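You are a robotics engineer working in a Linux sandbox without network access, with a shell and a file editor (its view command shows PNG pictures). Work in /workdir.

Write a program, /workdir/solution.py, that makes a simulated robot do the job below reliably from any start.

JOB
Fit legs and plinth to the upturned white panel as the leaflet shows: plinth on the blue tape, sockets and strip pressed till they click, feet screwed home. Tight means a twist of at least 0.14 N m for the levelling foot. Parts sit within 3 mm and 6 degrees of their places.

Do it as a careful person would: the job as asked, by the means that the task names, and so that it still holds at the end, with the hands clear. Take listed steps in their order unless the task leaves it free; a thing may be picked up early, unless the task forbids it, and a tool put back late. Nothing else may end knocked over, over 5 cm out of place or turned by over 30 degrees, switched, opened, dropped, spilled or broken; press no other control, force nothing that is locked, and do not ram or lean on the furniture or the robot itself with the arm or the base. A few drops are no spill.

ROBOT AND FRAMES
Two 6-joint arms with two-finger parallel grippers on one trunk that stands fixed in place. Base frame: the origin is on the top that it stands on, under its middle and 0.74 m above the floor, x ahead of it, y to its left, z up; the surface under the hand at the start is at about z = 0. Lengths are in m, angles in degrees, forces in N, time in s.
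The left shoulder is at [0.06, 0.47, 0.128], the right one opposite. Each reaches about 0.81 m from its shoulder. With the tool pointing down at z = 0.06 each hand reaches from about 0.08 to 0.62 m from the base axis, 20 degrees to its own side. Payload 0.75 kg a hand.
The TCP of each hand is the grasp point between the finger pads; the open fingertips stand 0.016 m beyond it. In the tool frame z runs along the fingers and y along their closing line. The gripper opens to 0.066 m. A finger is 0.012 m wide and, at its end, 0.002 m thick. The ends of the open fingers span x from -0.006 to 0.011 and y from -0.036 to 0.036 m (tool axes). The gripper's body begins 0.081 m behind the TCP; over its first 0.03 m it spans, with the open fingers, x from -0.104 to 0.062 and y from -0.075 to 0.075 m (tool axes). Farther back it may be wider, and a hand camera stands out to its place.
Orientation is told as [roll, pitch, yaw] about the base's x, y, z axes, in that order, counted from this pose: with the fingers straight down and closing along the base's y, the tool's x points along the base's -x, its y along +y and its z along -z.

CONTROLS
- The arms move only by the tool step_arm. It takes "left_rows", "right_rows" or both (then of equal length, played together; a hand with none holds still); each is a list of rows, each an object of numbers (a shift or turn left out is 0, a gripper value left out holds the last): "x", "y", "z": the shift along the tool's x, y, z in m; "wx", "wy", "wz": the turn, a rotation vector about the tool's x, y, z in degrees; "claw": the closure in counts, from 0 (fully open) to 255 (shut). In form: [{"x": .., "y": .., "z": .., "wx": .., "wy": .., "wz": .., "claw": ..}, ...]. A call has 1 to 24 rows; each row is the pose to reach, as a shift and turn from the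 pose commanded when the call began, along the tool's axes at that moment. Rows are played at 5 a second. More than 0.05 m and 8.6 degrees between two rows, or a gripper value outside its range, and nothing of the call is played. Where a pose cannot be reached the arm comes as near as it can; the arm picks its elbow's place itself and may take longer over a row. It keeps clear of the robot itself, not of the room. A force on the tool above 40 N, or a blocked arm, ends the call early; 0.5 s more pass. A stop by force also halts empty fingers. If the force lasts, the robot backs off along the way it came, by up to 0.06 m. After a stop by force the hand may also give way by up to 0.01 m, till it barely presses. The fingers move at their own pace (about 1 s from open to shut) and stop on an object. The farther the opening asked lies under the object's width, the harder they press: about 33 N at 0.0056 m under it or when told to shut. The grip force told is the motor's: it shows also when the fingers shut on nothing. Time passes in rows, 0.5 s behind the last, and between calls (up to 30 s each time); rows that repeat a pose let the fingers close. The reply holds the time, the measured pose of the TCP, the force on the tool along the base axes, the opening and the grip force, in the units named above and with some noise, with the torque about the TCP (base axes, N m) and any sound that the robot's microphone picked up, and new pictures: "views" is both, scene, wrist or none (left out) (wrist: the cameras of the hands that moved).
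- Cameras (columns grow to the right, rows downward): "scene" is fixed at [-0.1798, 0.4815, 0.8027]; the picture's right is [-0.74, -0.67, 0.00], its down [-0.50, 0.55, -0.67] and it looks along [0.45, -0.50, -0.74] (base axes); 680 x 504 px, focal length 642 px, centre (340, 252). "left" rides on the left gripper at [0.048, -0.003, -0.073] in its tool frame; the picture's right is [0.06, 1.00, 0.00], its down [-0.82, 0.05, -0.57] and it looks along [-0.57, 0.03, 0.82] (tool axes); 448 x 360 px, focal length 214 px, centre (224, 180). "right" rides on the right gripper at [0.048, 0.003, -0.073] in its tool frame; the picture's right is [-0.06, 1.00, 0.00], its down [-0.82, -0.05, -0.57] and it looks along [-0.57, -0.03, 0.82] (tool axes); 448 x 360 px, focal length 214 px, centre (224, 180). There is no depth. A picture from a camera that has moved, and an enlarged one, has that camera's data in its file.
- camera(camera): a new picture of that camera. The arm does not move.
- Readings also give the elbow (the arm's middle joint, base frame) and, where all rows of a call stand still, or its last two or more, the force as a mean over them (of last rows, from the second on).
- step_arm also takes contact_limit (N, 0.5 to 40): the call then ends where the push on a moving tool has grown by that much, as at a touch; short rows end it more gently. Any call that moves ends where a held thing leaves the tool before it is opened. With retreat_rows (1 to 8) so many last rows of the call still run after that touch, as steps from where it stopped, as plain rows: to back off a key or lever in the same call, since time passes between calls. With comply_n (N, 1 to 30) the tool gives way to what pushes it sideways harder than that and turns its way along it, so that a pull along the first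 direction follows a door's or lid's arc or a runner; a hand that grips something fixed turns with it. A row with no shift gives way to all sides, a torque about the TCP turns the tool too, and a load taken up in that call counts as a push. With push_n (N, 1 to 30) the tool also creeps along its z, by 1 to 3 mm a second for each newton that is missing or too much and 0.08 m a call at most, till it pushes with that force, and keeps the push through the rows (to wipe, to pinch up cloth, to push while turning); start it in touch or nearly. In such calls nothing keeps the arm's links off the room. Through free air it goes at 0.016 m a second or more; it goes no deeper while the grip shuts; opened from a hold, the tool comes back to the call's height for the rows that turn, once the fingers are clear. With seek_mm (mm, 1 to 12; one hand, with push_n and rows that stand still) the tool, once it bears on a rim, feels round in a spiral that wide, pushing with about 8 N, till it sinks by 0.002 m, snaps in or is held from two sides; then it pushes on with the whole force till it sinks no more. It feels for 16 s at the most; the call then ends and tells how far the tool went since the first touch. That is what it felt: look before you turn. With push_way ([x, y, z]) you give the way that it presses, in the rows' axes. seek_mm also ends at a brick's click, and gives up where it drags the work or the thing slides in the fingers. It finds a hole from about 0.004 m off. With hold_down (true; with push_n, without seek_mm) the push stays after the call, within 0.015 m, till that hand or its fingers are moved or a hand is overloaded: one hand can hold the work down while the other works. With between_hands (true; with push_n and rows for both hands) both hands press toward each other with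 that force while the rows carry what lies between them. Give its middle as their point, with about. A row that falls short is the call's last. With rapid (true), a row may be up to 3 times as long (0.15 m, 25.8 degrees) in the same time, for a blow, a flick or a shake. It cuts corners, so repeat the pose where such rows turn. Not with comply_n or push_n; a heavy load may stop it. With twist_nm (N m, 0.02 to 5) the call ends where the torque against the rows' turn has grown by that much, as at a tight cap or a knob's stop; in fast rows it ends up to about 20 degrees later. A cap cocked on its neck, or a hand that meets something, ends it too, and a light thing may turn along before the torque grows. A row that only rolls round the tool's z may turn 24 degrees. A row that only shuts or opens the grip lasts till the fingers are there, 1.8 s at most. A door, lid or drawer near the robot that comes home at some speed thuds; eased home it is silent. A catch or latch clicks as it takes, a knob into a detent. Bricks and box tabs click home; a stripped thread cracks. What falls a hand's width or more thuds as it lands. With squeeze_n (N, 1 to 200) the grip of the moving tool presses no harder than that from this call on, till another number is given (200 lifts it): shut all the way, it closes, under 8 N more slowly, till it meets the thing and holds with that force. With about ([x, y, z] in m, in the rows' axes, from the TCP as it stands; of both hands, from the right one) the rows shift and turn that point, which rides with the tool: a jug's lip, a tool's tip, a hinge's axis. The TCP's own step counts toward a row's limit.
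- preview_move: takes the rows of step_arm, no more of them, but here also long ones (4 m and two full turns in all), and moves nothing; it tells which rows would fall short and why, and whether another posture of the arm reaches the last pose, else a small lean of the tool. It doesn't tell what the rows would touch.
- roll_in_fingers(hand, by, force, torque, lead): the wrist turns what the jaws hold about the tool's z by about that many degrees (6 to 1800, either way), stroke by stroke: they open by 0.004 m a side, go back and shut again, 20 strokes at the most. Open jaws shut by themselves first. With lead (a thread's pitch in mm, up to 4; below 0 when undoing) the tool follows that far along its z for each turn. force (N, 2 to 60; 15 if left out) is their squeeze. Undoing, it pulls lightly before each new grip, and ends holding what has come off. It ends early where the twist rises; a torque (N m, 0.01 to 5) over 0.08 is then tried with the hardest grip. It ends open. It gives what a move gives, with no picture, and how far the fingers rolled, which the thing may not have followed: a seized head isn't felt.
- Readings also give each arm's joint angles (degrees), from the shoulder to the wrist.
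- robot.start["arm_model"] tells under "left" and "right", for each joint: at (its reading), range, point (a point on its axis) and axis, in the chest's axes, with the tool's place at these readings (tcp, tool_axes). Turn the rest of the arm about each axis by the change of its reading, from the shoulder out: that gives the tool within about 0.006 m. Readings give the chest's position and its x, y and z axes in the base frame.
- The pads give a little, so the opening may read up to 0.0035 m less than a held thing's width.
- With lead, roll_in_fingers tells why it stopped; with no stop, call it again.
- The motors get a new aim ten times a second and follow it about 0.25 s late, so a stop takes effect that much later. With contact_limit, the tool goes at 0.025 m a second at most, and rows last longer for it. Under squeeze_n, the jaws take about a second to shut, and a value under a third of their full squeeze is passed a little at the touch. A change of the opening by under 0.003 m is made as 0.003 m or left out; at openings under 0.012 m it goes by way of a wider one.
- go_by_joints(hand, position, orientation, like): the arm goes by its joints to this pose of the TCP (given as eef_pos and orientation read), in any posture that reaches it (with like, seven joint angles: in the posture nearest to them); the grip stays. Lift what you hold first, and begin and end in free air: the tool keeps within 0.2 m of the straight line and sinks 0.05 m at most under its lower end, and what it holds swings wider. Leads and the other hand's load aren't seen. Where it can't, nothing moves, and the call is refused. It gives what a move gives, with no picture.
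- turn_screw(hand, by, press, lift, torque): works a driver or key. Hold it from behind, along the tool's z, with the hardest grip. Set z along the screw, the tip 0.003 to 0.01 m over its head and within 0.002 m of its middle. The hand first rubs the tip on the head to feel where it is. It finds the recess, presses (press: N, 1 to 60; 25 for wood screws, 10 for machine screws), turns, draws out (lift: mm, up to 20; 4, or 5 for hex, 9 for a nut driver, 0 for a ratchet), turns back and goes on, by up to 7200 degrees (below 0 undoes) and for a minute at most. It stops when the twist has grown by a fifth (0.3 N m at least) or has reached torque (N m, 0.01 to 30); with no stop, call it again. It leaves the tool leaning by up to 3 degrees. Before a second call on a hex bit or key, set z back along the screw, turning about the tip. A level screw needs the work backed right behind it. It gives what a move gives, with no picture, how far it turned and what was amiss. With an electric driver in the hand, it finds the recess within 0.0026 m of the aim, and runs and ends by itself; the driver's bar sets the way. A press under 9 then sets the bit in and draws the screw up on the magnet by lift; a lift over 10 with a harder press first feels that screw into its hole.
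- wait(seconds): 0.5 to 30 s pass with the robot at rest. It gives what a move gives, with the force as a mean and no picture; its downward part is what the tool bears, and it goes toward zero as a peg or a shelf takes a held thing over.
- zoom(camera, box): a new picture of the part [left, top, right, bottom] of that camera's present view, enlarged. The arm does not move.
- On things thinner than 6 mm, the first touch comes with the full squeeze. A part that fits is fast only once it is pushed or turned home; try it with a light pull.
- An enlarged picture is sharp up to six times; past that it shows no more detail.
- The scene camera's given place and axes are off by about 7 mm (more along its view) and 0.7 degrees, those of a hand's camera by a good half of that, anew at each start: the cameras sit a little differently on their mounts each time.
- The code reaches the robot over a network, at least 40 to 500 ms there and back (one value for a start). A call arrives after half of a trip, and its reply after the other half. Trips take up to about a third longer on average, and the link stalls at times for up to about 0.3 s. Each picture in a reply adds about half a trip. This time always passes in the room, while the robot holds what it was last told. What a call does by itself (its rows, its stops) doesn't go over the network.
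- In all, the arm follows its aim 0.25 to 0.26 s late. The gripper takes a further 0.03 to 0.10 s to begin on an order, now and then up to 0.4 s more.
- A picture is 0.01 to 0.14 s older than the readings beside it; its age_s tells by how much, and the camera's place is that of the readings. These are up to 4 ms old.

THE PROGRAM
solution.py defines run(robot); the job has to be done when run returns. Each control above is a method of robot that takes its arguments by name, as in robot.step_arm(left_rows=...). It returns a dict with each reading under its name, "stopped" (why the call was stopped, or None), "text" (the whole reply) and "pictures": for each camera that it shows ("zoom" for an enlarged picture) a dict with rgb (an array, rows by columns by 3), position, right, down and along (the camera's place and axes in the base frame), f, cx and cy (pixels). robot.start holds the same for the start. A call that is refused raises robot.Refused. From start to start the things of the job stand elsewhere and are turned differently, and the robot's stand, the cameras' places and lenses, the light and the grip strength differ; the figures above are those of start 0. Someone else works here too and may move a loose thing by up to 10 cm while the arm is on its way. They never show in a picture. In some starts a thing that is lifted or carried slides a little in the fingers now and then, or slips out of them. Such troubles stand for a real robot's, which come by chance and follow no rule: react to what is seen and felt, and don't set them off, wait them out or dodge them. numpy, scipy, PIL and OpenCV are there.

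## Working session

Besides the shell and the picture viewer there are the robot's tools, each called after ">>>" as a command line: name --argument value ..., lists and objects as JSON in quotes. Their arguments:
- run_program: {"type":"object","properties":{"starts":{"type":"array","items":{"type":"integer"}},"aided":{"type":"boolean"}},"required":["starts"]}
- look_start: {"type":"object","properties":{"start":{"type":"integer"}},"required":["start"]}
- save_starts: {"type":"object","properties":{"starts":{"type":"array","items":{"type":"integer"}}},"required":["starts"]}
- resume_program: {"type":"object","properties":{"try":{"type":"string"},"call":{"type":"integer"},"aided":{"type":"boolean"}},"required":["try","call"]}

Start 0 reads:
time: 0.0
left_eef_pos: [0.3488, 0.0627, 0.2141]
left_orientation: [0.6, 0.4, -0.1]
left_contact_force: [0.0, -0.5, -0.3]
left_torque: [-0.01, 0.01, 0.0]
left_grip_width: 0.066
left_finger_force: 0.0
left_joint angles: [54.7, 31.7, 0.0, 46.4, 0.1, 102.7, 54.5]
left_elbow: [0.181, 0.3, 0.3521]
right_eef_pos: [0.2789, -0.2183, 0.3019]
right_orientation: [-0.3, 0.3, 0.1]
right_contact_force: [0.3, 0.4, 0.0]
right_torque: [-0.03, 0.02, -0.02]
right_grip_width: 0.066
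right_finger_force: 0.1
right_joint angles: [49.0, -3.0, 0.0, 79.4, 0.1, 104.1, 48.8]
right_elbow: [0.0891, -0.4369, 0.431]
chest position: [-0.0001, 0.0, 0.128]
chest axes: [[1.0, 0.0, 0.0], [0.0, 1.0, 0.0], [0.0, 0.0, 1.0]]
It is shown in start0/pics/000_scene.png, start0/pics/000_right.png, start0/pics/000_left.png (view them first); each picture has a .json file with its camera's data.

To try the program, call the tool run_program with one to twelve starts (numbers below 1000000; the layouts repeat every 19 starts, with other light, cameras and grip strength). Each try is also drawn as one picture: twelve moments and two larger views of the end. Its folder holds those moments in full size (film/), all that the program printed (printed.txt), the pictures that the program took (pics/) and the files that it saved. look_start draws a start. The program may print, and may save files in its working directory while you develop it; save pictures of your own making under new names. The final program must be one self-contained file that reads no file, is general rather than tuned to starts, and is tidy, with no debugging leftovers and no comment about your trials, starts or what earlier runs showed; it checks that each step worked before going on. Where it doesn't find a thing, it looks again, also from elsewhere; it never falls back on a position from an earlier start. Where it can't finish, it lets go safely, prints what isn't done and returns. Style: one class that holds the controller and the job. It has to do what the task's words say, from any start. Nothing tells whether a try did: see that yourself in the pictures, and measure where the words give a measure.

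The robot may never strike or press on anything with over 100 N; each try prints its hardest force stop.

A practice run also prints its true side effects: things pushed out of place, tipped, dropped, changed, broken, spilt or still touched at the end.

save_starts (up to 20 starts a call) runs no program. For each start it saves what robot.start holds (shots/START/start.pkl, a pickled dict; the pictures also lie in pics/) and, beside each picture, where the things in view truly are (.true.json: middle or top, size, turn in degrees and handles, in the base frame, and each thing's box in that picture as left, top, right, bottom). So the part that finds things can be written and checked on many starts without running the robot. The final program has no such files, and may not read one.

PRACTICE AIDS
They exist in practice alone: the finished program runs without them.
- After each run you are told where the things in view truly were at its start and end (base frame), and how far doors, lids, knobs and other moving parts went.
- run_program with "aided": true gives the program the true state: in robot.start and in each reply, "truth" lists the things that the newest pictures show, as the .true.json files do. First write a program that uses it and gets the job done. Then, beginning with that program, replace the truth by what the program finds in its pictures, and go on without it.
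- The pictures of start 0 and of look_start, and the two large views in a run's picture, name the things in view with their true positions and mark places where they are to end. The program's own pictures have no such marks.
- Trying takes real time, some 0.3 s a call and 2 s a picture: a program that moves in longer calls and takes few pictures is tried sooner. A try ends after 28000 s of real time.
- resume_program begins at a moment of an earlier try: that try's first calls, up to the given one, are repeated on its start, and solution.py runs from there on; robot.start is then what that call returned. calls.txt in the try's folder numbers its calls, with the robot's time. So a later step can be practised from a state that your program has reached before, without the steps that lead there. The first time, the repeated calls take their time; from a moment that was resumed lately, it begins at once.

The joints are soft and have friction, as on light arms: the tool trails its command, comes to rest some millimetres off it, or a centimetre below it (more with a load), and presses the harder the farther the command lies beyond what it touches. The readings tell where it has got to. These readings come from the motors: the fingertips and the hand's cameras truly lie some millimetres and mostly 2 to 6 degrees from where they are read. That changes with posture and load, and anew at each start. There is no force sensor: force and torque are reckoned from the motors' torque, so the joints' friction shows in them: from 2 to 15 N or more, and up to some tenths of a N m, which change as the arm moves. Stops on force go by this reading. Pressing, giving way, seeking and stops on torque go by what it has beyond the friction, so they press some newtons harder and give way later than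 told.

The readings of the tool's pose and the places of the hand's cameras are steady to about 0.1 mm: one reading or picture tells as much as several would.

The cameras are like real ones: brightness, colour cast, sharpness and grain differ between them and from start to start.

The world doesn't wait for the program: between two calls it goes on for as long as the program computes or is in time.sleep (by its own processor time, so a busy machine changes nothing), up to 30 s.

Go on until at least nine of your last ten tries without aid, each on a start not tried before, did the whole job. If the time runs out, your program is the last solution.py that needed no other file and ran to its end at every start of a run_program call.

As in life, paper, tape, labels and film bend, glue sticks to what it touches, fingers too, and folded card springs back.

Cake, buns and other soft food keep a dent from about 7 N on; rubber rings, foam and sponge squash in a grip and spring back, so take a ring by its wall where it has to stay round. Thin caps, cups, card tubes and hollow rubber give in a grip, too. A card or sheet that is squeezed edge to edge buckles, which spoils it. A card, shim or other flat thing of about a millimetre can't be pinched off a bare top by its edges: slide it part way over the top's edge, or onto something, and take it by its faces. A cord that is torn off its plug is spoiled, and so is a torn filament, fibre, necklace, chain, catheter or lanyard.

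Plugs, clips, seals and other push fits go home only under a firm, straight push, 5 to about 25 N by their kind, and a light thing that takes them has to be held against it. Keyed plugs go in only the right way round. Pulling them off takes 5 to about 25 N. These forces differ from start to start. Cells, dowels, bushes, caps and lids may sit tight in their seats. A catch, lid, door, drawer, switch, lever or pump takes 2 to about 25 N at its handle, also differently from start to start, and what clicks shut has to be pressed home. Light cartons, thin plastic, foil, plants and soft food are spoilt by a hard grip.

```bash
cd /workdir; ls -laR . | head -60; cat start0/pics/*.json; nproc; free -g; python3 -V
```

```text
.:
total 16
drwxr-xr-x  4 agent agent 4096 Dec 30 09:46 .
drwxr-xr-x 22 root  root  4096 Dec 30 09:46 ..
drwxr-xr-x  2 agent agent 4096 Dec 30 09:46 pics
drwxr-xr-x  3 agent agent 4096 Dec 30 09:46 start0

./pics:
total 8
drwxr-xr-x 2 agent agent 4096 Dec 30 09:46 .
drwxr-xr-x 4 agent agent 4096 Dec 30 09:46 ..

./start0:
total 12
drwxr-xr-x 3 agent agent 4096 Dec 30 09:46 .
drwxr-xr-x 4 agent agent 4096 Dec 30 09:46 ..
drwxr-xr-x 2 agent agent 4096 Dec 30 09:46 pics

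./start0/pics:
total 1016
drwxr-xr-x 2 agent agent   4096 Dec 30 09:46 .
drwxr-xr-x 3 agent agent   4096 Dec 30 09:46 ..
-rw-r--r-- 1 agent agent    198 Jan  1  1970 000_left.json
-rw-r--r-- 1 agent agent 232125 Jan  1  1970 000_left.png
-rw-r--r-- 1 agent agent    199 Jan  1  1970 000_right.json
-rw-r--r-- 1 agent agent 254910 Jan  1  1970 000_right.png
-rw-r--r-- 1 agent agent    200 Jan  1  1970 000_scene.json
-rw-r--r-- 1 agent agent 525024 Jan  1  1970 000_scene.png
{"position": [0.3014, 0.0595, 0.2877], "right": [-0.0585, 0.9983, 0.0105], "down": [0.8217, 0.0422, 0.5684], "along": [0.5669, 0.0418, -0.8227], "f": 214.2, "cx": 224.0, "cy": 180.0, "age_s": 0.051}{"position": [0.2314, -0.2144, 0.375], "right": [0.0575, 0.9983, -0.0062], "down": [0.8209, -0.0437, 0.5694], "along": [0.5682, -0.0378, -0.822], "f": 214.2, "cx": 224.0, "cy": 180.0, "age_s": 0.032}{"position": [-0.1798, 0.4815, 0.8027], "right": [-0.7418, -0.6706, 0.0], "down": [-0.4951, 0.5476, -0.6746], "along": [0.4524, -0.5004, -0.7382], "f": 641.8, "cx": 340.0, "cy": 252.0, "age_s": 0.038}2
               total        used        free      shared  buff/cache   available
Mem:               3           0           3           0           0           3
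Swap:              0           0           0
Python 3.13.15
```

View /workdir/start0/pics/000_scene.png

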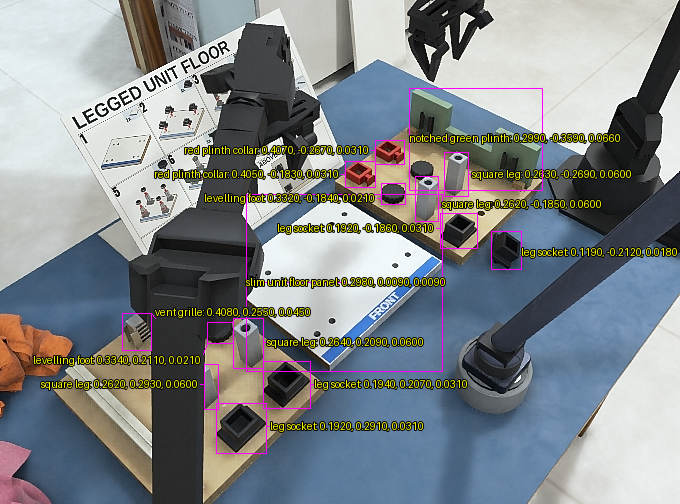

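View /workdir/start0/pics/000_right.png

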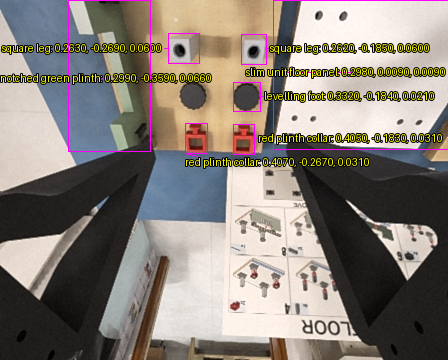

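View /workdir/start0/pics/000_left.png

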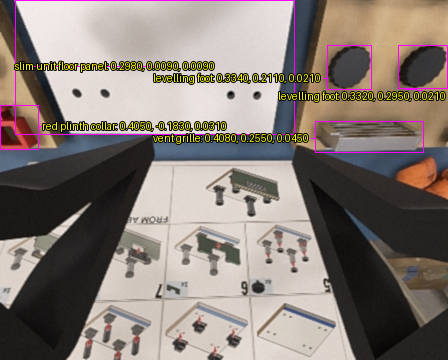

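>>> save_starts --starts '[0,1,2,3,4,5,6,7,8,9,10,11,12,13,14,15,16,17,18]'

```text
shots/0: start.pkl, pics/000_scene.true.json, pics/000_right.true.json, pics/000_left.true.json
shots/1: start.pkl, pics/000_scene.true.json, pics/000_right.true.json, pics/000_left.true.json
shots/2: start.pkl, pics/000_scene.true.json, pics/000_right.true.json, pics/000_left.true.json
shots/3: start.pkl, pics/000_scene.true.json, pics/000_right.true.json, pics/000_left.true.json
shots/4: start.pkl, pics/000_scene.true.json, pics/000_right.true.json, pics/000_left.true.json
shots/5: start.pkl, pics/000_scene.true.json, pics/000_right.true.json, pics/000_left.true.json
shots/6: start.pkl, pics/000_scene.true.json, pics/000_right.true.json, pics/000_left.true.json
shots/7: start.pkl, pics/000_scene.true.json, pics/000_right.true.json, pics/000_left.true.json
shots/8: start.pkl, pics/000_scene.true.json, pics/000_right.true.json, pics/000_left.true.json
shots/9: start.pkl, pics/000_scene.true.json, pics/000_right.true.json, pics/000_left.true.json
shots/10: start.pkl, pics/000_scene.true.json, pics/000_right.true.json, pics/000_left.true.json
shots/11: start.pkl, pics/000_scene.true.json, pics/000_right.true.json, pics/000_left.true.json
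shots/12: start.pkl, pics/000_scene.true.json, pics/000_right.true.json, pics/000_left.true.json
shots/13: start.pkl, pics/000_scene.true.json, pics/000_right.true.json, pics/000_left.true.json
shots/14: start.pkl, pics/000_scene.true.json, pics/000_right.true.json, pics/000_left.true.json
shots/15: start.pkl, pics/000_scene.true.json, pics/000_right.true.json, pics/000_left.true.json
shots/16: start.pkl, pics/000_scene.true.json, pics/000_right.true.json, pics/000_left.true.json
shots/17: start.pkl, pics/000_scene.true.json, pics/000_right.true.json, pics/000_left.true.json
shots/18: start.pkl, pics/000_scene.true.json, pics/000_right.true.json, pics/000_left.true.json
```

>>> look_start --start 1

```text
time: 0.0
left_eef_pos: [0.3537, 0.0295, 0.2133]
left_orientation: [0.8, 0.6, -0.1]
left_contact_force: [1.5, -1.7, 1.2]
left_torque: [0.03, 0.05, -0.01]
left_grip_width: 0.0659
left_finger_force: 0.0
left_joint angles: [56.3, 46.5, 0.0, 19.7, 0.0, 114.9, 56.2]
left_elbow: [0.203, 0.2549, 0.292]
right_eef_pos: [0.3577, -0.3241, 0.2174]
right_orientation: [-0.4, 0.4, 0.0]
right_contact_force: [0.2, 0.3, -0.7]
right_torque: [0.0, 0.0, 0.03]
right_grip_width: 0.0659
right_finger_force: 0.0
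right_joint angles: [26.2, -4.9, 0.0, 97.8, -0.1, 87.7, 26.1]
right_elbow: [0.09, -0.4552, 0.4318]
chest position: [0.0001, 0.0001, 0.128]
chest axes: [[1.0, 0.0, 0.0], [0.0, 1.0, 0.0], [0.0, 0.0, 1.0]]
pictures: runs/002_start1/pics/000_scene.png, runs/002_start1/pics/000_right.png, runs/002_start1/pics/000_left.png
```

```bash
cd /workdir; cat shots/0/pics/000_scene.true.json; echo; python3 -c "
import pickle
d=pickle.load(open('shots/0/start.pkl','rb'))
for k,v in d.items():
    if k=='pictures': print({a:{b:(c.shape if hasattr(c,'shape') and b=='rgb' else c) for b,c in x.items()} for a,x in v.items()})
    else: print(k,':',v)
"; pip list 2>/dev/null
```

```text
{"time_s": 0.0, "things": [{"name": "slim unit floor panel", "centre": [0.298, 0.009, 0.009], "size": [0.264, 0.24, 0.018], "yaw": -90.0, "tilt": 0, "foot_top_z": [0.0, 0.018], "box": [246, 194, 442, 371]}, {"name": "square leg", "centre": [0.264, 0.209, 0.06], "size": [0.024, 0.024, 0.075], "yaw": -89.0, "tilt": 0, "foot_top_z": [0.022, 0.097], "box": [233, 318, 263, 368]}, {"name": "square leg", "centre": [0.262, -0.185, 0.06], "size": [0.024, 0.024, 0.075], "yaw": -89.0, "tilt": 0, "foot_top_z": [0.022, 0.097], "box": [415, 176, 438, 221]}, {"name": "square leg", "centre": [0.262, 0.293, 0.06], "size": [0.024, 0.024, 0.075], "yaw": -89.0, "tilt": 0, "foot_top_z": [0.022, 0.097], "box": [204, 364, 218, 409]}, {"name": "square leg", "centre": [0.263, -0.269, 0.06], "size": [0.024, 0.024, 0.075], "yaw": -89.0, "tilt": 0, "foot_top_z": [0.022, 0.097], "box": [444, 152, 468, 196]}, {"name": "red plinth collar", "centre": [0.405, -0.183, 0.031], "size": [0.036, 0.049, 0.018], "yaw": -89.0, "tilt": 0, "foot_top_z": [0.022, 0.04], "box": [345, 161, 375, 187]}, {"name": "red plinth collar", "centre": [0.407, -0.267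, 0.031], "size": [0.036, 0.049, 0.018], "yaw": -89.0, "tilt": 0, "foot_top_z": [0.022, 0.04], "box": [375, 140, 404, 164]}, {"name": "notched green plinth", "centre": [0.299, -0.359, 0.066], "size": [0.264, 0.024, 0.088], "yaw": 1.0, "tilt": 0, "foot_top_z": [0.022, 0.11], "box": [409, 88, 542, 190]}, {"name": "vent grille", "centre": [0.408, 0.255, 0.045], "size": [0.112, 0.021, 0.045], "yaw": -89.0, "tilt": 0, "foot_top_z": [0.022, 0.067], "box": [122, 313, 151, 350]}, {"name": "leg socket", "centre": [0.194, 0.207, 0.031], "size": [0.054, 0.038, 0.038], "yaw": -89.0, "tilt": 0, "foot_top_z": [0.012, 0.05], "box": [263, 361, 310, 408]}, {"name": "levelling foot", "centre": [0.334, 0.211, 0.021], "size": [0.042, 0.042, 0.03], "yaw": -89.0, "tilt": 0, "foot_top_z": [0.006, 0.036], "box": [207, 322, 233, 343]}, {"name": "leg socket", "centre": [0.192, -0.186, 0.031], "size": [0.054, 0.038, 0.038], "yaw": -89.0, "tilt": 0, "foot_top_z": [0.012, 0.05], "box": [440, 213, 477, 248]}, {"name": "levelling foot", "centre": [0.332, -0.184, 0.021], "size": [0.042, 0.042, 0.03], "yaw": -89.0, "tilt": 0, "foot_top_z": [0.006, 0.036], "box": [381, 183, 405, 204]}, {"name": "leg socket", "centre": [0.192, 0.291, 0.031], "size": [0.054, 0.038, 0.038], "yaw": -89.0, "tilt": 0, "foot_top_z": [0.012, 0.05], "box": [216, 403, 266, 453]}, {"name": "levelling foot", "centre": [0.332, 0.295, 0.021], "size": [0.042, 0.042, 0.03], "yaw": -89.0, "tilt": 0, "foot_top_z": [0.006, 0.036]}, {"name": "leg socket", "centre": [0.119, -0.212, 0.018], "size": [0.054, 0.038, 0.038], "yaw": -61.0, "tilt": 33, "foot_top_z": [-0.008, 0.044], "box": [491, 231, 521, 269]}]}
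stopped : None
text : time: 0.0
left_eef_pos: [0.3488, 0.0627, 0.2141]
left_orientation: [0.6, 0.4, -0.1]
left_contact_force: [0.0, -0.5, -0.3]
left_torque: [-0.01, 0.01, 0.0]
left_grip_width: 0.066
left_finger_force: 0.0
left_joint angles: [54.7, 31.7, 0.0, 46.4, 0.1, 102.7, 54.5]
left_elbow: [0.181, 0.3, 0.3521]
right_eef_pos: [0.2789, -0.2183, 0.3019]
right_orientation: [-0.3, 0.3, 0.1]
right_contact_force: [0.3, 0.4, 0.0]
right_torque: [-0.03, 0.02, -0.02]
right_grip_width: 0.066
right_finger_force: 0.1
right_joint angles: [49.0, -3.0, 0.0, 79.4, 0.1, 104.1, 48.8]
right_elbow: [0.0891, -0.4369, 0.431]
chest position: [-0.0001, 0.0, 0.128]
chest axes: [[1.0, 0.0, 0.0], [0.0, 1.0, 0.0], [0.0, 0.0, 1.0]]
time : 0.0
left_eef_pos : [0.3488, 0.0627, 0.2141]
left_orientation : [0.6, 0.4, -0.1]
left_contact_force : [0.0, -0.5, -0.3]
left_torque : [-0.01, 0.01, 0.0]
left_grip_width : 0.066
left_finger_force : 0.0
left_joint angles : [54.7, 31.7, 0.0, 46.4, 0.1, 102.7, 54.5]
left_elbow : [0.181, 0.3, 0.3521]
right_eef_pos : [0.2789, -0.2183, 0.3019]
right_orientation : [-0.3, 0.3, 0.1]
right_contact_force : [0.3, 0.4, 0.0]
right_torque : [-0.03, 0.02, -0.02]
right_grip_width : 0.066
right_finger_force : 0.1
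right_joint angles : [49.0, -3.0, 0.0, 79.4, 0.1, 104.1, 48.8]
right_elbow : [0.0891, -0.4369, 0.431]
chest position : [-0.0001, 0.0, 0.128]
chest axes : [[1.0, 0.0, 0.0], [0.0, 1.0, 0.0], [0.0, 0.0, 1.0]]
{'scene': {'position': array([-0.1798,  0.4815,  0.8027]), 'right': array([-0.7418, -0.6706,  0.    ]), 'down': array([-0.4951,  0.5476, -0.6746]), 'along': array([ 0.4524, -0.5004, -0.7382]), 'f': 641.8, 'cx': 340.0, 'cy': 252.0, 'age_s': 0.038, 'rgb': (504, 680, 3)}, 'right': {'position': array([ 0.2314, -0.2144,  0.375 ]), 'right': array([ 0.0575,  0.9983, -0.0062]), 'down': array([ 0.8209, -0.0437,  0.5694]), 'along': array([ 0.5682, -0.0378, -0.822 ]), 'f': 214.2, 'cx': 224.0, 'cy': 180.0, 'age_s': 0.032, 'rgb': (360, 448, 3)}, 'left': {'position': array([0.3014, 0.0595, 0.2877]), 'right': array([-0.0585,  0.9983,  0.0105]), 'down': array([0.8217, 0.0422, 0.5684]), 'along': array([ 0.5669,  0.0418, -0.8227]), 'f': 214.2, 'cx': 224.0, 'cy': 180.0, 'age_s': 0.051, 'rgb': (360, 448, 3)}}
arm_model : {'left': {'at': [54.66, 31.72, 0.0, 46.37, 0.06, 102.67, 54.52], 'range': [[-175.0, 175.0], [-104.0, 70.0], [0.0, 0.0], [2.0, 178.0], [-175.0, 175.0], [-105.0, 126.0], [-175.0, 175.0]], 'point': [[0.06, 0.47, -0.048], [0.06, 0.47, 0.0], [0.06, 0.47, 0.0], [0.1805, 0.3, 0.2239], [0.2938, 0.1404, 0.2652], [0.3504, 0.0606, 0.2858], [0.3495, 0.0617, 0.1811]], 'axis': [[0.0, 0.0, -1.0], [0.8157, 0.5785, 0.0], [0.0, 0.0, 0.0], [0.8157, 0.5785, 0.0], [-0.566, 0.7981, -0.2064], [0.8158, 0.5783, -0.001], [0.0085, -0.0103, 0.9999]], 'slides': [False, False, False, False, False, False, False], 'tcp': [0.3487, 0.0626, 0.0861], 'tool_axes': [[-1.0, 0.0017, 0.0077], [0.0017, 0.9999, 0.0103], [-0.0077, 0.0103, -0.9999]]}, 'right': {'at': [48.96, -3.02, 0.0, 79.37, 0.09, 104.14, 48.83],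 'range': [[-175.0, 175.0], [-104.0, 70.0], [0.0, 0.0], [2.0, 178.0], [-175.0, 175.0], [-105.0, 126.0], [-175.0, 175.0]], 'point': [[0.06, -0.47, -0.048], [0.06, -0.47, 0.0], [0.06, -0.47, 0.0], [0.0887, -0.4371, 0.3028], [0.2163, -0.2905, 0.35], [0.28, -0.2172, 0.3736], [0.2793, -0.2177, 0.2688]], 'axis': [[0.0, 0.0, 1.0], [-0.7543, 0.6565, 0.0], [0.0, 0.0, 0.0], [-0.7543, 0.6565, 0.0], [0.638, 0.733, 0.236], [-0.7546, 0.6562, 0.0016], [-0.0068, -0.0054, -1.0]], 'slides': [False, False, False, False, False, False, False], 'tcp': [0.2788, -0.2183, 0.1738], 'tool_axes': [[-1.0, -0.002, 0.006], [-0.002, 1.0, -0.0054], [-0.006, -0.0054, -1.0]]}}
```

View /workdir/runs/002_start1/pics/000_scene.png

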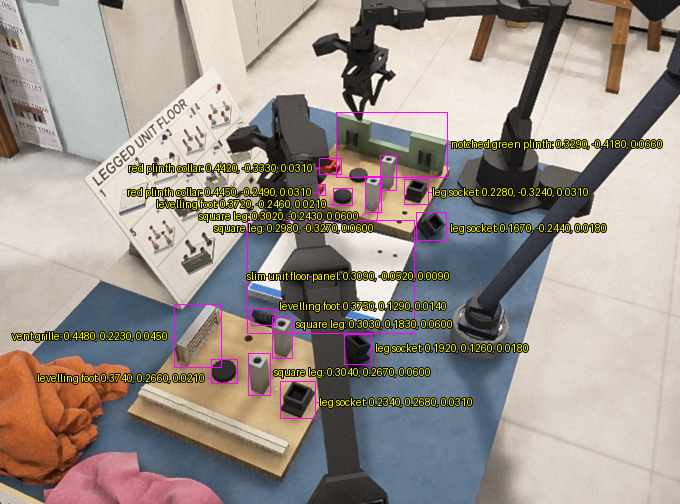

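```bash
cd /workdir; mkdir -p tmp; cat > tmp/mont.py <<'E'
import pickle,json,numpy as np,cv2
from PIL import Image
for g in range(5):
    ims=[]
    for s in range(g*4,g*4+4):
        if s>18: ims.append(np.zeros((504,680,3),np.uint8)); continue
        d=pickle.load(open(f'shots/{s}/start.pkl','rb'))
        im=d['pictures']['scene']['rgb'].copy()
        cv2.putText(im,str(s),(5,30),0,1,(255,0,0),2)
        ims.append(im)
    Image.fromarray(np.vstack([np.hstack(ims[:2]),np.hstack(ims[2:])])).save(f'tmp/m{g}.png')
for s in range(19):
    seen={}
    for c in ['scene','left','right']:
        for t in json.load(open(f'shots/{s}/pics/000_{c}.true.json'))['things']:
            seen[(t['name'],tuple(t['centre']))]=t
    print('--',s)
    for k in sorted(seen): t=seen[k]; print('  ',t['name'],t['centre'],t['size'],t['yaw'],t['tilt'],{a:b for a,b in t.items() if a not in('name','centre','size','yaw','tilt','box','foot_top_z')} or '')
E
python3 tmp/mont.py
```

```text
-- 0
   leg socket [0.119, -0.212, 0.018] [0.054, 0.038, 0.038] -61.0 33 
   leg socket [0.192, -0.186, 0.031] [0.054, 0.038, 0.038] -89.0 0 
   leg socket [0.192, 0.291, 0.031] [0.054, 0.038, 0.038] -89.0 0 
   leg socket [0.194, 0.207, 0.031] [0.054, 0.038, 0.038] -89.0 0 
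   levelling foot [0.332, -0.184, 0.021] [0.042, 0.042, 0.03] -89.0 0 
   levelling foot [0.332, 0.295, 0.021] [0.042, 0.042, 0.03] -89.0 0 
   levelling foot [0.334, 0.211, 0.021] [0.042, 0.042, 0.03] -89.0 0 
   notched green plinth [0.299, -0.359, 0.066] [0.264, 0.024, 0.088] 1.0 0 
   red plinth collar [0.405, -0.183, 0.031] [0.036, 0.049, 0.018] -89.0 0 
   red plinth collar [0.407, -0.267, 0.031] [0.036, 0.049, 0.018] -89.0 0 
   slim unit floor panel [0.298, 0.009, 0.009] [0.264, 0.24, 0.018] -90.0 0 
   square leg [0.262, -0.185, 0.06] [0.024, 0.024, 0.075] -89.0 0 
   square leg [0.262, 0.293, 0.06] [0.024, 0.024, 0.075] -89.0 0 
   square leg [0.263, -0.269, 0.06] [0.024, 0.024, 0.075] -89.0 0 
   square leg [0.264, 0.209, 0.06] [0.024, 0.024, 0.075] -89.0 0 
   vent grille [0.408, 0.255, 0.045] [0.112, 0.021, 0.045] -89.0 0 
-- 1
   leg socket [0.167, -0.244, 0.018] [0.054, 0.038, 0.038] -110.0 33 
   leg socket [0.192, 0.126, 0.018] [0.054, 0.038, 0.038] 155.0 33 
   leg socket [0.228, -0.324, 0.031] [0.054, 0.038, 0.038] -92.0 0 
   leg socket [0.234, 0.268, 0.031] [0.054, 0.038, 0.038] -91.0 0 
   levelling foot [0.372, -0.246, 0.021] [0.042, 0.042, 0.03] -92.0 0 
   levelling foot [0.374, 0.266, 0.021] [0.042, 0.042, 0.03] -91.0 0 
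   levelling foot [0.375, 0.129, 0.014] [0.042, 0.042, 0.03] 160.0 47 
   notched green plinth [0.329, -0.418, 0.066] [0.264, 0.024, 0.088] -2.0 0 
   red plinth collar [0.442, -0.333, 0.031] [0.036, 0.049, 0.018] -92.0 0 
   red plinth collar [0.445, -0.249, 0.031] [0.036, 0.049, 0.018] -92.0 0 
   slim unit floor panel [0.309, -0.052, 0.009] [0.264, 0.24, 0.018] -177.0 0 
   square leg [0.298, -0.327, 0.06] [0.024, 0.024, 0.075] -92.0 0 
   square leg [0.302, -0.243, 0.06] [0.024, 0.024, 0.075] -92.0 0 
   square leg [0.303, 0.183, 0.06] [0.024, 0.024, 0.075] -91.0 0 
   square leg [0.304, 0.267, 0.06] [0.024, 0.024, 0.075] -91.0 0 
   vent grille [0.448, 0.223, 0.045] [0.112, 0.021, 0.045] -91.0 0 
-- 2
   leg socket [0.228, 0.311, 0.031] [0.054, 0.038, 0.038] -89.0 0 
   leg socket [0.23, 0.227, 0.031] [0.054, 0.038, 0.038] -89.0 0 
   leg socket [0.237, -0.182, 0.031] [0.054, 0.038, 0.038] -89.0 0 
   leg socket [0.238, -0.266, 0.031] [0.054, 0.038, 0.038] -89.0 0 
   levelling foot [0.368, 0.314, 0.021] [0.042, 0.042, 0.03] -89.0 0 
   levelling foot [0.37, 0.23, 0.021] [0.042, 0.042, 0.03] -89.0 0 
   levelling foot [0.377, -0.181, 0.021] [0.042, 0.042, 0.03] -89.0 0 
   notched green plinth [0.344, -0.355, 0.066] [0.264, 0.024, 0.088] 1.0 0 
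   red plinth collar [0.451, -0.18, 0.031] [0.036, 0.049, 0.018] -89.0 0 
   red plinth collar [0.452, -0.264, 0.031] [0.036, 0.049, 0.018] -89.0 0 
   slim unit floor panel [0.358, 0.01, 0.009] [0.264, 0.24, 0.018] 90.0 0 
   square leg [0.298, 0.313, 0.06] [0.024, 0.024, 0.075] -89.0 0 
   square leg [0.3, 0.229, 0.06] [0.024, 0.024, 0.075] -89.0 0 
   square leg [0.307, -0.181, 0.06] [0.024, 0.024, 0.075] -89.0 0 
   square leg [0.308, -0.265, 0.06] [0.024, 0.024, 0.075] -89.0 0 
   vent grille [0.444, 0.274, 0.045] [0.112, 0.021, 0.045] -89.0 0 
-- 3
   leg socket [0.173, -0.235, 0.019] [0.054, 0.038, 0.038] 156.0 0 
   leg socket [0.239, 0.247, 0.031] [0.054, 0.038, 0.038] -89.0 0 
   leg socket [0.254, -0.322, 0.031] [0.054, 0.038, 0.038] -91.0 0 
   levelling foot [0.379, 0.25, 0.021] [0.042, 0.042, 0.03] -89.0 0 
   levelling foot [0.381, 0.166, 0.021] [0.042, 0.042, 0.03] -89.0 0 
   levelling foot [0.394, -0.325, 0.021] [0.042, 0.042, 0.03] -91.0 0 
   levelling foot [0.396, -0.241, 0.021] [0.042, 0.042, 0.03] -91.0 0 
   notched green plinth [0.357, -0.414, 0.066] [0.264, 0.024, 0.088] -1.0 0 
   red plinth collar [0.467, -0.327, 0.031] [0.036, 0.049, 0.018] -91.0 0 
   red plinth collar [0.469, -0.243, 0.031] [0.036, 0.049, 0.018] -91.0 0 
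   slim unit floor panel [0.327, -0.04, 0.009] [0.264, 0.24, 0.018] -84.0 0 
   square leg [0.309, 0.249, 0.06] [0.024, 0.024, 0.075] -89.0 0 
   square leg [0.311, 0.165, 0.06] [0.024, 0.024, 0.075] -89.0 0 
   square leg [0.324, -0.323, 0.06] [0.024, 0.024, 0.075] -91.0 0 
   square leg [0.326, -0.239, 0.06] [0.024, 0.024, 0.075] -91.0 0 
   vent grille [0.455, 0.21, 0.045] [0.112, 0.021, 0.045] -89.0 0 
-- 4
   leg socket [0.174, -0.264, 0.019] [0.054, 0.038, 0.038] 11.0 93 
   leg socket [0.232, 0.248, 0.031] [0.054, 0.038, 0.038] -83.0 0 
   leg socket [0.242, 0.165, 0.031] [0.054, 0.038, 0.038] -83.0 0 
   levelling foot [0.371, 0.266, 0.021] [0.042, 0.042, 0.03] -83.0 0 
   levelling foot [0.381, 0.182, 0.021] [0.042, 0.042, 0.03] -83.0 0 
   levelling foot [0.383, -0.323, 0.021] [0.042, 0.042, 0.03] -90.0 0 
   levelling foot [0.383, -0.239, 0.021] [0.042, 0.042, 0.03] -90.0 0 
   notched green plinth [0.348, -0.413, 0.066] [0.264, 0.024, 0.088] 0.0 0 
   red plinth collar [0.456, -0.323, 0.031] [0.036, 0.049, 0.018] -90.0 0 
   red plinth collar [0.457, -0.239, 0.031] [0.036, 0.049, 0.018] -90.0 0 
   slim unit floor panel [0.352, -0.047, 0.009] [0.264, 0.24, 0.018] -90.0 0 
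   square leg [0.301, 0.257, 0.06] [0.024, 0.024, 0.075] -83.0 0 
   square leg [0.312, 0.174, 0.06] [0.024, 0.024, 0.075] -83.0 0 
   square leg [0.313, -0.323, 0.06] [0.024, 0.024, 0.075] -90.0 0 
   square leg [0.313, -0.239, 0.06] [0.024, 0.024, 0.075] -90.0 0 
   vent grille [0.45, 0.233, 0.045] [0.112, 0.021, 0.045] -83.0 0 
-- 5
   leg socket [0.177, -0.268, 0.018] [0.054, 0.038, 0.038] -49.0 33 
   leg socket [0.245, 0.172, 0.031] [0.054, 0.038, 0.038] -90.0 0 
   leg socket [0.245, 0.256, 0.031] [0.054, 0.038, 0.038] -90.0 0 
   leg socket [0.249, -0.233, 0.031] [0.054, 0.038, 0.038] -89.0 0 
   levelling foot [0.385, 0.172, 0.021] [0.042, 0.042, 0.03] -90.0 0 
   levelling foot [0.385, 0.256, 0.021] [0.042, 0.042, 0.03] -90.0 0 
   levelling foot [0.389, -0.23, 0.021] [0.042, 0.042, 0.03] -89.0 0 
   notched green plinth [0.357, -0.405, 0.066] [0.264, 0.024, 0.088] 1.0 0 
   red plinth collar [0.462, -0.229, 0.031] [0.036, 0.049, 0.018] -89.0 0 
   red plinth collar [0.464, -0.313, 0.031] [0.036, 0.049, 0.018] -89.0 0 
   slim unit floor panel [0.321, -0.032, 0.009] [0.264, 0.24, 0.018] -92.0 0 
   square leg [0.315, 0.172, 0.06] [0.024, 0.024, 0.075] -90.0 0 
   square leg [0.315, 0.256, 0.06] [0.024, 0.024, 0.075] -90.0 0 
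   square leg [0.319, -0.232, 0.06] [0.024, 0.024, 0.075] -89.0 0 
   square leg [0.32, -0.316, 0.06] [0.024, 0.024, 0.075] -89.0 0 
   vent grille [0.46, 0.214, 0.045] [0.112, 0.021, 0.045] -90.0 0 
-- 6
   leg socket [0.171, -0.222, 0.019] [0.054, 0.038, 0.038] -66.0 0 
   leg socket [0.172, -0.294, 0.018] [0.054, 0.038, 0.038] 78.0 33 
   leg socket [0.253, 0.168, 0.031] [0.054, 0.038, 0.038] -89.0 0 
   leg socket [0.253, 0.252, 0.031] [0.054, 0.038, 0.038] -89.0 0 
   levelling foot [0.385, -0.232, 0.021] [0.042, 0.042, 0.03] -90.0 0 
   levelling foot [0.393, 0.17, 0.021] [0.042, 0.042, 0.03] -89.0 0 
   levelling foot [0.393, 0.254, 0.021] [0.042, 0.042, 0.03] -89.0 0 
   notched green plinth [0.35, -0.406, 0.066] [0.264, 0.024, 0.088] 0.0 0 
   red plinth collar [0.458, -0.316, 0.031] [0.036, 0.049, 0.018] -90.0 0 
   red plinth collar [0.458, -0.232, 0.031] [0.036, 0.049, 0.018] -90.0 0 
   slim unit floor panel [0.346, -0.028, 0.009] [0.264, 0.24, 0.018] 93.0 0 
   square leg [0.315, -0.316, 0.06] [0.024, 0.024, 0.075] -90.0 0 
   square leg [0.315, -0.232, 0.06] [0.024, 0.024, 0.075] -90.0 0 
   square leg [0.323, 0.169, 0.06] [0.024, 0.024, 0.075] -89.0 0 
   square leg [0.323, 0.253, 0.06] [0.024, 0.024, 0.075] -89.0 0 
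   vent grille [0.468, 0.212, 0.045] [0.112, 0.021, 0.045] -89.0 0 
-- 7
   leg socket [0.166, -0.261, 0.019] [0.054, 0.038, 0.038] -62.0 0 
   leg socket [0.243, 0.247, 0.031] [0.054, 0.038, 0.038] -88.0 0 
   leg socket [0.245, -0.316, 0.031] [0.054, 0.038, 0.038] -90.0 0 
   leg socket [0.246, 0.164, 0.031] [0.054, 0.038, 0.038] -88.0 0 
   levelling foot [0.383, 0.252, 0.021] [0.042, 0.042, 0.03] -88.0 0 
   levelling foot [0.385, -0.316, 0.021] [0.042, 0.042, 0.03] -90.0 0 
   levelling foot [0.385, -0.232, 0.021] [0.042, 0.042, 0.03] -90.0 0 
   notched green plinth [0.35, -0.406, 0.066] [0.264, 0.024, 0.088] 0.0 0 
   red plinth collar [0.458, -0.316, 0.031] [0.036, 0.049, 0.018] -90.0 0 
   red plinth collar [0.458, -0.232, 0.031] [0.036, 0.049, 0.018] -90.0 0 
   slim unit floor panel [0.338, -0.039, 0.009] [0.264, 0.24, 0.018] -94.0 0 
   square leg [0.313, 0.25, 0.06] [0.024, 0.024, 0.075] -88.0 0 
   square leg [0.315, -0.316, 0.06] [0.024, 0.024, 0.075] -90.0 0 
   square leg [0.315, -0.232, 0.06] [0.024, 0.024, 0.075] -90.0 0 
   square leg [0.316, 0.166, 0.06] [0.024, 0.024, 0.075] -88.0 0 
   vent grille [0.459, 0.213, 0.045] [0.112, 0.021, 0.045] -88.0 0 
-- 8
   leg socket [0.18, -0.235, 0.018] [0.054, 0.038, 0.038] -102.0 33 
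   leg socket [0.237, 0.242, 0.031] [0.054, 0.038, 0.038] -85.0 0 
   leg socket [0.244, 0.159, 0.031] [0.054, 0.038, 0.038] -85.0 0 
   leg socket [0.245, -0.316, 0.031] [0.054, 0.038, 0.038] -90.0 0 
   levelling foot [0.377, 0.254, 0.021] [0.042, 0.042, 0.03] -85.0 0 
   levelling foot [0.384, 0.17, 0.021] [0.042, 0.042, 0.03] -85.0 0 
   levelling foot [0.385, -0.232, 0.021] [0.042, 0.042, 0.03] -90.0 0 
   notched green plinth [0.35, -0.406, 0.066] [0.264, 0.024, 0.088] 0.0 0 
   red plinth collar [0.458, -0.316, 0.031] [0.036, 0.049, 0.018] -90.0 0 
   red plinth collar [0.458, -0.232, 0.031] [0.036, 0.049, 0.018] -90.0 0 
   slim unit floor panel [0.33, -0.03, 0.009] [0.264, 0.24, 0.018] -90.0 0 
   square leg [0.307, 0.248, 0.06] [0.024, 0.024, 0.075] -85.0 0 
   square leg [0.314, 0.165, 0.06] [0.024, 0.024, 0.075] -85.0 0 
   square leg [0.315, -0.316, 0.06] [0.024, 0.024, 0.075] -90.0 0 
   square leg [0.315, -0.232, 0.06] [0.024, 0.024, 0.075] -90.0 0 
   vent grille [0.455, 0.219, 0.045] [0.112, 0.021, 0.045] -85.0 0 
-- 9
   leg socket [0.168, -0.321, 0.018] [0.054, 0.038, 0.038] 55.0 33 
   leg socket [0.24, 0.177, 0.031] [0.054, 0.038, 0.038] -94.0 0 
   leg socket [0.244, -0.235, 0.031] [0.054, 0.038, 0.038] -94.0 0 
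   leg socket [0.245, 0.261, 0.031] [0.054, 0.038, 0.038] -94.0 0 
   levelling foot [0.379, 0.168, 0.021] [0.042, 0.042, 0.03] -94.0 0 
   levelling foot [0.383, -0.244, 0.021] [0.042, 0.042, 0.03] -94.0 0 
   levelling foot [0.385, 0.252, 0.021] [0.042, 0.042, 0.03] -94.0 0 
   notched green plinth [0.338, -0.415, 0.066] [0.264, 0.024, 0.088] -4.0 0 
   red plinth collar [0.451, -0.332, 0.031] [0.036, 0.049, 0.018] -94.0 0 
   red plinth collar [0.457, -0.248, 0.031] [0.036, 0.049, 0.018] -94.0 0 
   slim unit floor panel [0.324, -0.037, 0.009] [0.264, 0.24, 0.018] -94.0 0 
   square leg [0.308, -0.323, 0.06] [0.024, 0.024, 0.075] -94.0 0 
   square leg [0.309, 0.172, 0.06] [0.024, 0.024, 0.075] -94.0 0 
   square leg [0.313, -0.239, 0.06] [0.024, 0.024, 0.075] -94.0 0 
   square leg [0.315, 0.256, 0.06] [0.024, 0.024, 0.075] -94.0 0 
   vent grille [0.457, 0.205, 0.045] [0.112, 0.021, 0.045] -94.0 0 
-- 10
   leg socket [0.135, -0.201, 0.019] [0.054, 0.038, 0.038] 82.0 0 
   leg socket [0.187, 0.229, 0.031] [0.054, 0.038, 0.038] -94.0 0 
   leg socket [0.192, 0.313, 0.031] [0.054, 0.038, 0.038] -94.0 0 
   leg socket [0.195, -0.182, 0.031] [0.054, 0.038, 0.038] -90.0 0 
   levelling foot [0.326, 0.221, 0.021] [0.042, 0.042, 0.03] -94.0 0 
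   levelling foot [0.332, 0.304, 0.021] [0.042, 0.042, 0.03] -94.0 0 
   levelling foot [0.335, -0.182, 0.021] [0.042, 0.042, 0.03] -90.0 0 
   notched green plinth [0.3, -0.356, 0.066] [0.264, 0.024, 0.088] 0.0 0 
   red plinth collar [0.408, -0.266, 0.031] [0.036, 0.049, 0.018] -90.0 0 
   red plinth collar [0.408, -0.182, 0.031] [0.036, 0.049, 0.018] -90.0 0 
   slim unit floor panel [0.291, 0.016, 0.009] [0.264, 0.24, 0.018] -96.0 0 
   square leg [0.256, 0.225, 0.06] [0.024, 0.024, 0.075] -94.0 0 
   square leg [0.262, 0.309, 0.06] [0.024, 0.024, 0.075] -94.0 0 
   square leg [0.265, -0.266, 0.06] [0.024, 0.024, 0.075] -90.0 0 
   square leg [0.265, -0.182, 0.06] [0.024, 0.024, 0.075] -90.0 0 
   vent grille [0.404, 0.258, 0.045] [0.112, 0.021, 0.045] -94.0 0 
-- 11
   leg socket [0.168, -0.322, 0.019] [0.054, 0.038, 0.038] 115.0 0 
   leg socket [0.233, 0.173, 0.031] [0.054, 0.038, 0.038] -92.0 0 
   leg socket [0.236, 0.257, 0.031] [0.054, 0.038, 0.038] -92.0 0 
   leg socket [0.253, -0.231, 0.031] [0.054, 0.038, 0.038] -90.0 0 
   levelling foot [0.373, 0.168, 0.021] [0.042, 0.042, 0.03] -92.0 0 
   levelling foot [0.376, 0.252, 0.021] [0.042, 0.042, 0.03] -92.0 0 
   levelling foot [0.393, -0.231, 0.021] [0.042, 0.042, 0.03] -90.0 0 
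   notched green plinth [0.358, -0.405, 0.066] [0.264, 0.024, 0.088] 0.0 0 
   red plinth collar [0.467, -0.315, 0.031] [0.036, 0.049, 0.018] -90.0 0 
   red plinth collar [0.467, -0.231, 0.031] [0.036, 0.049, 0.018] -90.0 0 
   slim unit floor panel [0.279, -0.02, 0.009] [0.264, 0.24, 0.018] 175.0 0 
   square leg [0.303, 0.171, 0.06] [0.024, 0.024, 0.075] -92.0 0 
   square leg [0.306, 0.255, 0.06] [0.024, 0.024, 0.075] -92.0 0 
   square leg [0.323, -0.315, 0.06] [0.024, 0.024, 0.075] -90.0 0 
   square leg [0.323, -0.231, 0.06] [0.024, 0.024, 0.075] -90.0 0 
   vent grille [0.449, 0.208, 0.045] [0.112, 0.021, 0.045] -92.0 0 
-- 12
   leg socket [0.166, -0.219, 0.019] [0.054, 0.038, 0.038] -146.0 0 
   leg socket [0.233, 0.244, 0.031] [0.054, 0.038, 0.038] -87.0 0 
   leg socket [0.238, 0.16, 0.031] [0.054, 0.038, 0.038] -87.0 0 
   leg socket [0.245, -0.316, 0.031] [0.054, 0.038, 0.038] -90.0 0 
   levelling foot [0.373, 0.253, 0.021] [0.042, 0.042, 0.03] -87.0 0 
   levelling foot [0.378, 0.169, 0.021] [0.042, 0.042, 0.03] -87.0 0 
   levelling foot [0.385, -0.232, 0.021] [0.042, 0.042, 0.03] -90.0 0 
   notched green plinth [0.35, -0.406, 0.066] [0.264, 0.024, 0.088] 0.0 0 
   red plinth collar [0.458, -0.316, 0.031] [0.036, 0.049, 0.018] -90.0 0 
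   red plinth collar [0.458, -0.232, 0.031] [0.036, 0.049, 0.018] -90.0 0 
   slim unit floor panel [0.277, -0.027, 0.009] [0.264, 0.24, 0.018] -90.0 0 
   square leg [0.303, 0.248, 0.06] [0.024, 0.024, 0.075] -87.0 0 
   square leg [0.308, 0.165, 0.06] [0.024, 0.024, 0.075] -87.0 0 
   square leg [0.315, -0.316, 0.06] [0.024, 0.024, 0.075] -90.0 0 
   square leg [0.315, -0.232, 0.06] [0.024, 0.024, 0.075] -90.0 0 
   vent grille [0.45, 0.215, 0.045] [0.112, 0.021, 0.045] -87.0 0 
-- 13
   leg socket [0.171, -0.249, 0.019] [0.054, 0.038, 0.038] -135.0 0 
   leg socket [0.172, -0.336, 0.018] [0.054, 0.038, 0.038] -76.0 33 
   leg socket [0.237, 0.263, 0.031] [0.054, 0.038, 0.038] -88.0 0 
   leg socket [0.24, 0.179, 0.031] [0.054, 0.038, 0.038] -88.0 0 
   levelling foot [0.377, 0.268, 0.021] [0.042, 0.042, 0.03] -88.0 0 
   levelling foot [0.38, 0.184, 0.021] [0.042, 0.042, 0.03] -88.0 0 
   levelling foot [0.385, -0.232, 0.021] [0.042, 0.042, 0.03] -90.0 0 
   notched green plinth [0.35, -0.406, 0.066] [0.264, 0.024, 0.088] 0.0 0 
   red plinth collar [0.458, -0.316, 0.031] [0.036, 0.049, 0.018] -90.0 0 
   red plinth collar [0.458, -0.232, 0.031] [0.036, 0.049, 0.018] -90.0 0 
   slim unit floor panel [0.323, -0.039, 0.009] [0.264, 0.24, 0.018] -92.0 0 
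   square leg [0.307, 0.265, 0.06] [0.024, 0.024, 0.075] -88.0 0 
   square leg [0.31, 0.181, 0.06] [0.024, 0.024, 0.075] -88.0 0 
   square leg [0.315, -0.316, 0.06] [0.024, 0.024, 0.075] -90.0 0 
   square leg [0.315, -0.232, 0.06] [0.024, 0.024, 0.075] -90.0 0 
   vent grille [0.454, 0.228, 0.045] [0.112, 0.021, 0.045] -88.0 0 
-- 14
   leg socket [0.168, -0.302, 0.019] [0.054, 0.038, 0.038] -93.0 0 
   leg socket [0.238, 0.255, 0.031] [0.054, 0.038, 0.038] -89.0 0 
   leg socket [0.239, 0.171, 0.031] [0.054, 0.038, 0.038] -89.0 0 
   leg socket [0.245, -0.232, 0.031] [0.054, 0.038, 0.038] -90.0 0 
   levelling foot [0.378, 0.256, 0.021] [0.042, 0.042, 0.03] -89.0 0 
   levelling foot [0.379, 0.172, 0.021] [0.042, 0.042, 0.03] -89.0 0 
   levelling foot [0.385, -0.232, 0.021] [0.042, 0.042, 0.03] -90.0 0 
   notched green plinth [0.35, -0.406, 0.066] [0.264, 0.024, 0.088] 0.0 0 
   red plinth collar [0.458, -0.316, 0.031] [0.036, 0.049, 0.018] -90.0 0 
   red plinth collar [0.458, -0.232, 0.031] [0.036, 0.049, 0.018] -90.0 0 
   slim unit floor panel [0.338, -0.026, 0.009] [0.264, 0.24, 0.018] -91.0 0 
   square leg [0.308, 0.256, 0.06] [0.024, 0.024, 0.075] -89.0 0 
   square leg [0.309, 0.172, 0.06] [0.024, 0.024, 0.075] -89.0 0 
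   square leg [0.315, -0.316, 0.06] [0.024, 0.024, 0.075] -90.0 0 
   square leg [0.315, -0.232, 0.06] [0.024, 0.024, 0.075] -90.0 0 
   vent grille [0.453, 0.215, 0.045] [0.112, 0.021, 0.045] -89.0 0 
-- 15
   leg socket [0.165, -0.324, 0.019] [0.054, 0.038, 0.038] 111.0 0 
   leg socket [0.245, -0.316, 0.031] [0.054, 0.038, 0.038] -90.0 0 
   leg socket [0.245, 0.172, 0.031] [0.054, 0.038, 0.038] -90.0 0 
   leg socket [0.245, 0.256, 0.031] [0.054, 0.038, 0.038] -90.0 0 
   levelling foot [0.385, -0.232, 0.021] [0.042, 0.042, 0.03] -90.0 0 
   levelling foot [0.385, 0.172, 0.021] [0.042, 0.042, 0.03] -90.0 0 
   levelling foot [0.385, 0.256, 0.021] [0.042, 0.042, 0.03] -90.0 0 
   notched green plinth [0.35, -0.406, 0.066] [0.264, 0.024, 0.088] 0.0 0 
   red plinth collar [0.458, -0.316, 0.031] [0.036, 0.049, 0.018] -90.0 0 
   red plinth collar [0.458, -0.232, 0.031] [0.036, 0.049, 0.018] -90.0 0 
   slim unit floor panel [0.352, -0.019, 0.009] [0.264, 0.24, 0.018] 177.0 0 
   square leg [0.315, -0.316, 0.06] [0.024, 0.024, 0.075] -90.0 0 
   square leg [0.315, -0.232, 0.06] [0.024, 0.024, 0.075] -90.0 0 
   square leg [0.315, 0.172, 0.06] [0.024, 0.024, 0.075] -90.0 0 
   square leg [0.315, 0.256, 0.06] [0.024, 0.024, 0.075] -90.0 0 
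   vent grille [0.46, 0.214, 0.045] [0.112, 0.021, 0.045] -90.0 0 
-- 16
   leg socket [0.17, -0.263, 0.018] [0.054, 0.038, 0.038] 95.0 33 
   leg socket [0.243, -0.233, 0.031] [0.054, 0.038, 0.038] -93.0 0 
   leg socket [0.255, 0.155, 0.031] [0.054, 0.038, 0.038] -90.0 0 
   leg socket [0.255, 0.239, 0.031] [0.054, 0.038, 0.038] -90.0 0 
   levelling foot [0.383, -0.24, 0.021] [0.042, 0.042, 0.03] -93.0 0 
   levelling foot [0.395, 0.155, 0.021] [0.042, 0.042, 0.03] -90.0 0 
   levelling foot [0.395, 0.239, 0.021] [0.042, 0.042, 0.03] -90.0 0 
   notched green plinth [0.34, -0.412, 0.066] [0.264, 0.024, 0.088] -3.0 0 
   red plinth collar [0.453, -0.327, 0.031] [0.036, 0.049, 0.018] -93.0 0 
   red plinth collar [0.457, -0.243, 0.031] [0.036, 0.049, 0.018] -93.0 0 
   slim unit floor panel [0.33, -0.03, 0.009] [0.264, 0.24, 0.018] -90.0 0 
   square leg [0.309, -0.32, 0.06] [0.024, 0.024, 0.075] -93.0 0 
   square leg [0.313, -0.237, 0.06] [0.024, 0.024, 0.075] -93.0 0 
   square leg [0.325, 0.155, 0.06] [0.024, 0.024, 0.075] -90.0 0 
   square leg [0.325, 0.239, 0.06] [0.024, 0.024, 0.075] -90.0 0 
   vent grille [0.47, 0.197, 0.045] [0.112, 0.021, 0.045] -90.0 0 
-- 17
   leg socket [0.177, -0.375, 0.019] [0.054, 0.038, 0.038] -115.0 0 
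   leg socket [0.245, -0.282, 0.031] [0.054, 0.038, 0.038] -90.0 0 
   leg socket [0.248, 0.125, 0.031] [0.054, 0.038, 0.038] -90.0 0 
   levelling foot [0.385, -0.366, 0.021] [0.042, 0.042, 0.03] -90.0 0 
   levelling foot [0.385, -0.282, 0.021] [0.042, 0.042, 0.03] -90.0 0 
   levelling foot [0.388, 0.125, 0.021] [0.042, 0.042, 0.03] -90.0 0 
   levelling foot [0.388, 0.209, 0.021] [0.042, 0.042, 0.03] -90.0 0 
   notched green plinth [0.35, -0.456, 0.066] [0.264, 0.024, 0.088] 0.0 0 
   red plinth collar [0.458, -0.366, 0.031] [0.036, 0.049, 0.018] -90.0 0 
   red plinth collar [0.458, -0.282, 0.031] [0.036, 0.049, 0.018] -90.0 0 
   slim unit floor panel [0.348, -0.088, 0.009] [0.264, 0.24, 0.018] -92.0 0 
   square leg [0.315, -0.366, 0.06] [0.024, 0.024, 0.075] -90.0 0 
   square leg [0.315, -0.282, 0.06] [0.024, 0.024, 0.075] -90.0 0 
   square leg [0.318, 0.125, 0.06] [0.024, 0.024, 0.075] -90.0 0 
   square leg [0.318, 0.209, 0.06] [0.024, 0.024, 0.075] -90.0 0 
   vent grille [0.463, 0.167, 0.045] [0.112, 0.021, 0.045] -90.0 0 
-- 18
   leg socket [0.167, -0.327, 0.019] [0.054, 0.038, 0.038] -137.0 93 
   leg socket [0.173, -0.269, 0.018] [0.054, 0.038, 0.038] 124.0 33 
   leg socket [0.245, 0.172, 0.031] [0.054, 0.038, 0.038] -90.0 0 
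   leg socket [0.245, 0.256, 0.031] [0.054, 0.038, 0.038] -90.0 0 
   levelling foot [0.385, -0.232, 0.021] [0.042, 0.042, 0.03] -90.0 0 
   levelling foot [0.385, 0.172, 0.021] [0.042, 0.042, 0.03] -90.0 0 
   levelling foot [0.385, 0.256, 0.021] [0.042, 0.042, 0.03] -90.0 0 
   notched green plinth [0.35, -0.406, 0.066] [0.264, 0.024, 0.088] 0.0 0 
   red plinth collar [0.458, -0.316, 0.031] [0.036, 0.049, 0.018] -90.0 0 
   red plinth collar [0.458, -0.232, 0.031] [0.036, 0.049, 0.018] -90.0 0 
   slim unit floor panel [0.348, -0.021, 0.009] [0.264, 0.24, 0.018] -90.0 0 
   square leg [0.315, -0.316, 0.06] [0.024, 0.024, 0.075] -90.0 0 
   square leg [0.315, -0.232, 0.06] [0.024, 0.024, 0.075] -90.0 0 
   square leg [0.315, 0.172, 0.06] [0.024, 0.024, 0.075] -90.0 0 
   square leg [0.315, 0.256, 0.06] [0.024, 0.024, 0.075] -90.0 0 
   vent grille [0.46, 0.214, 0.045] [0.112, 0.021, 0.045] -90.0 0 
```

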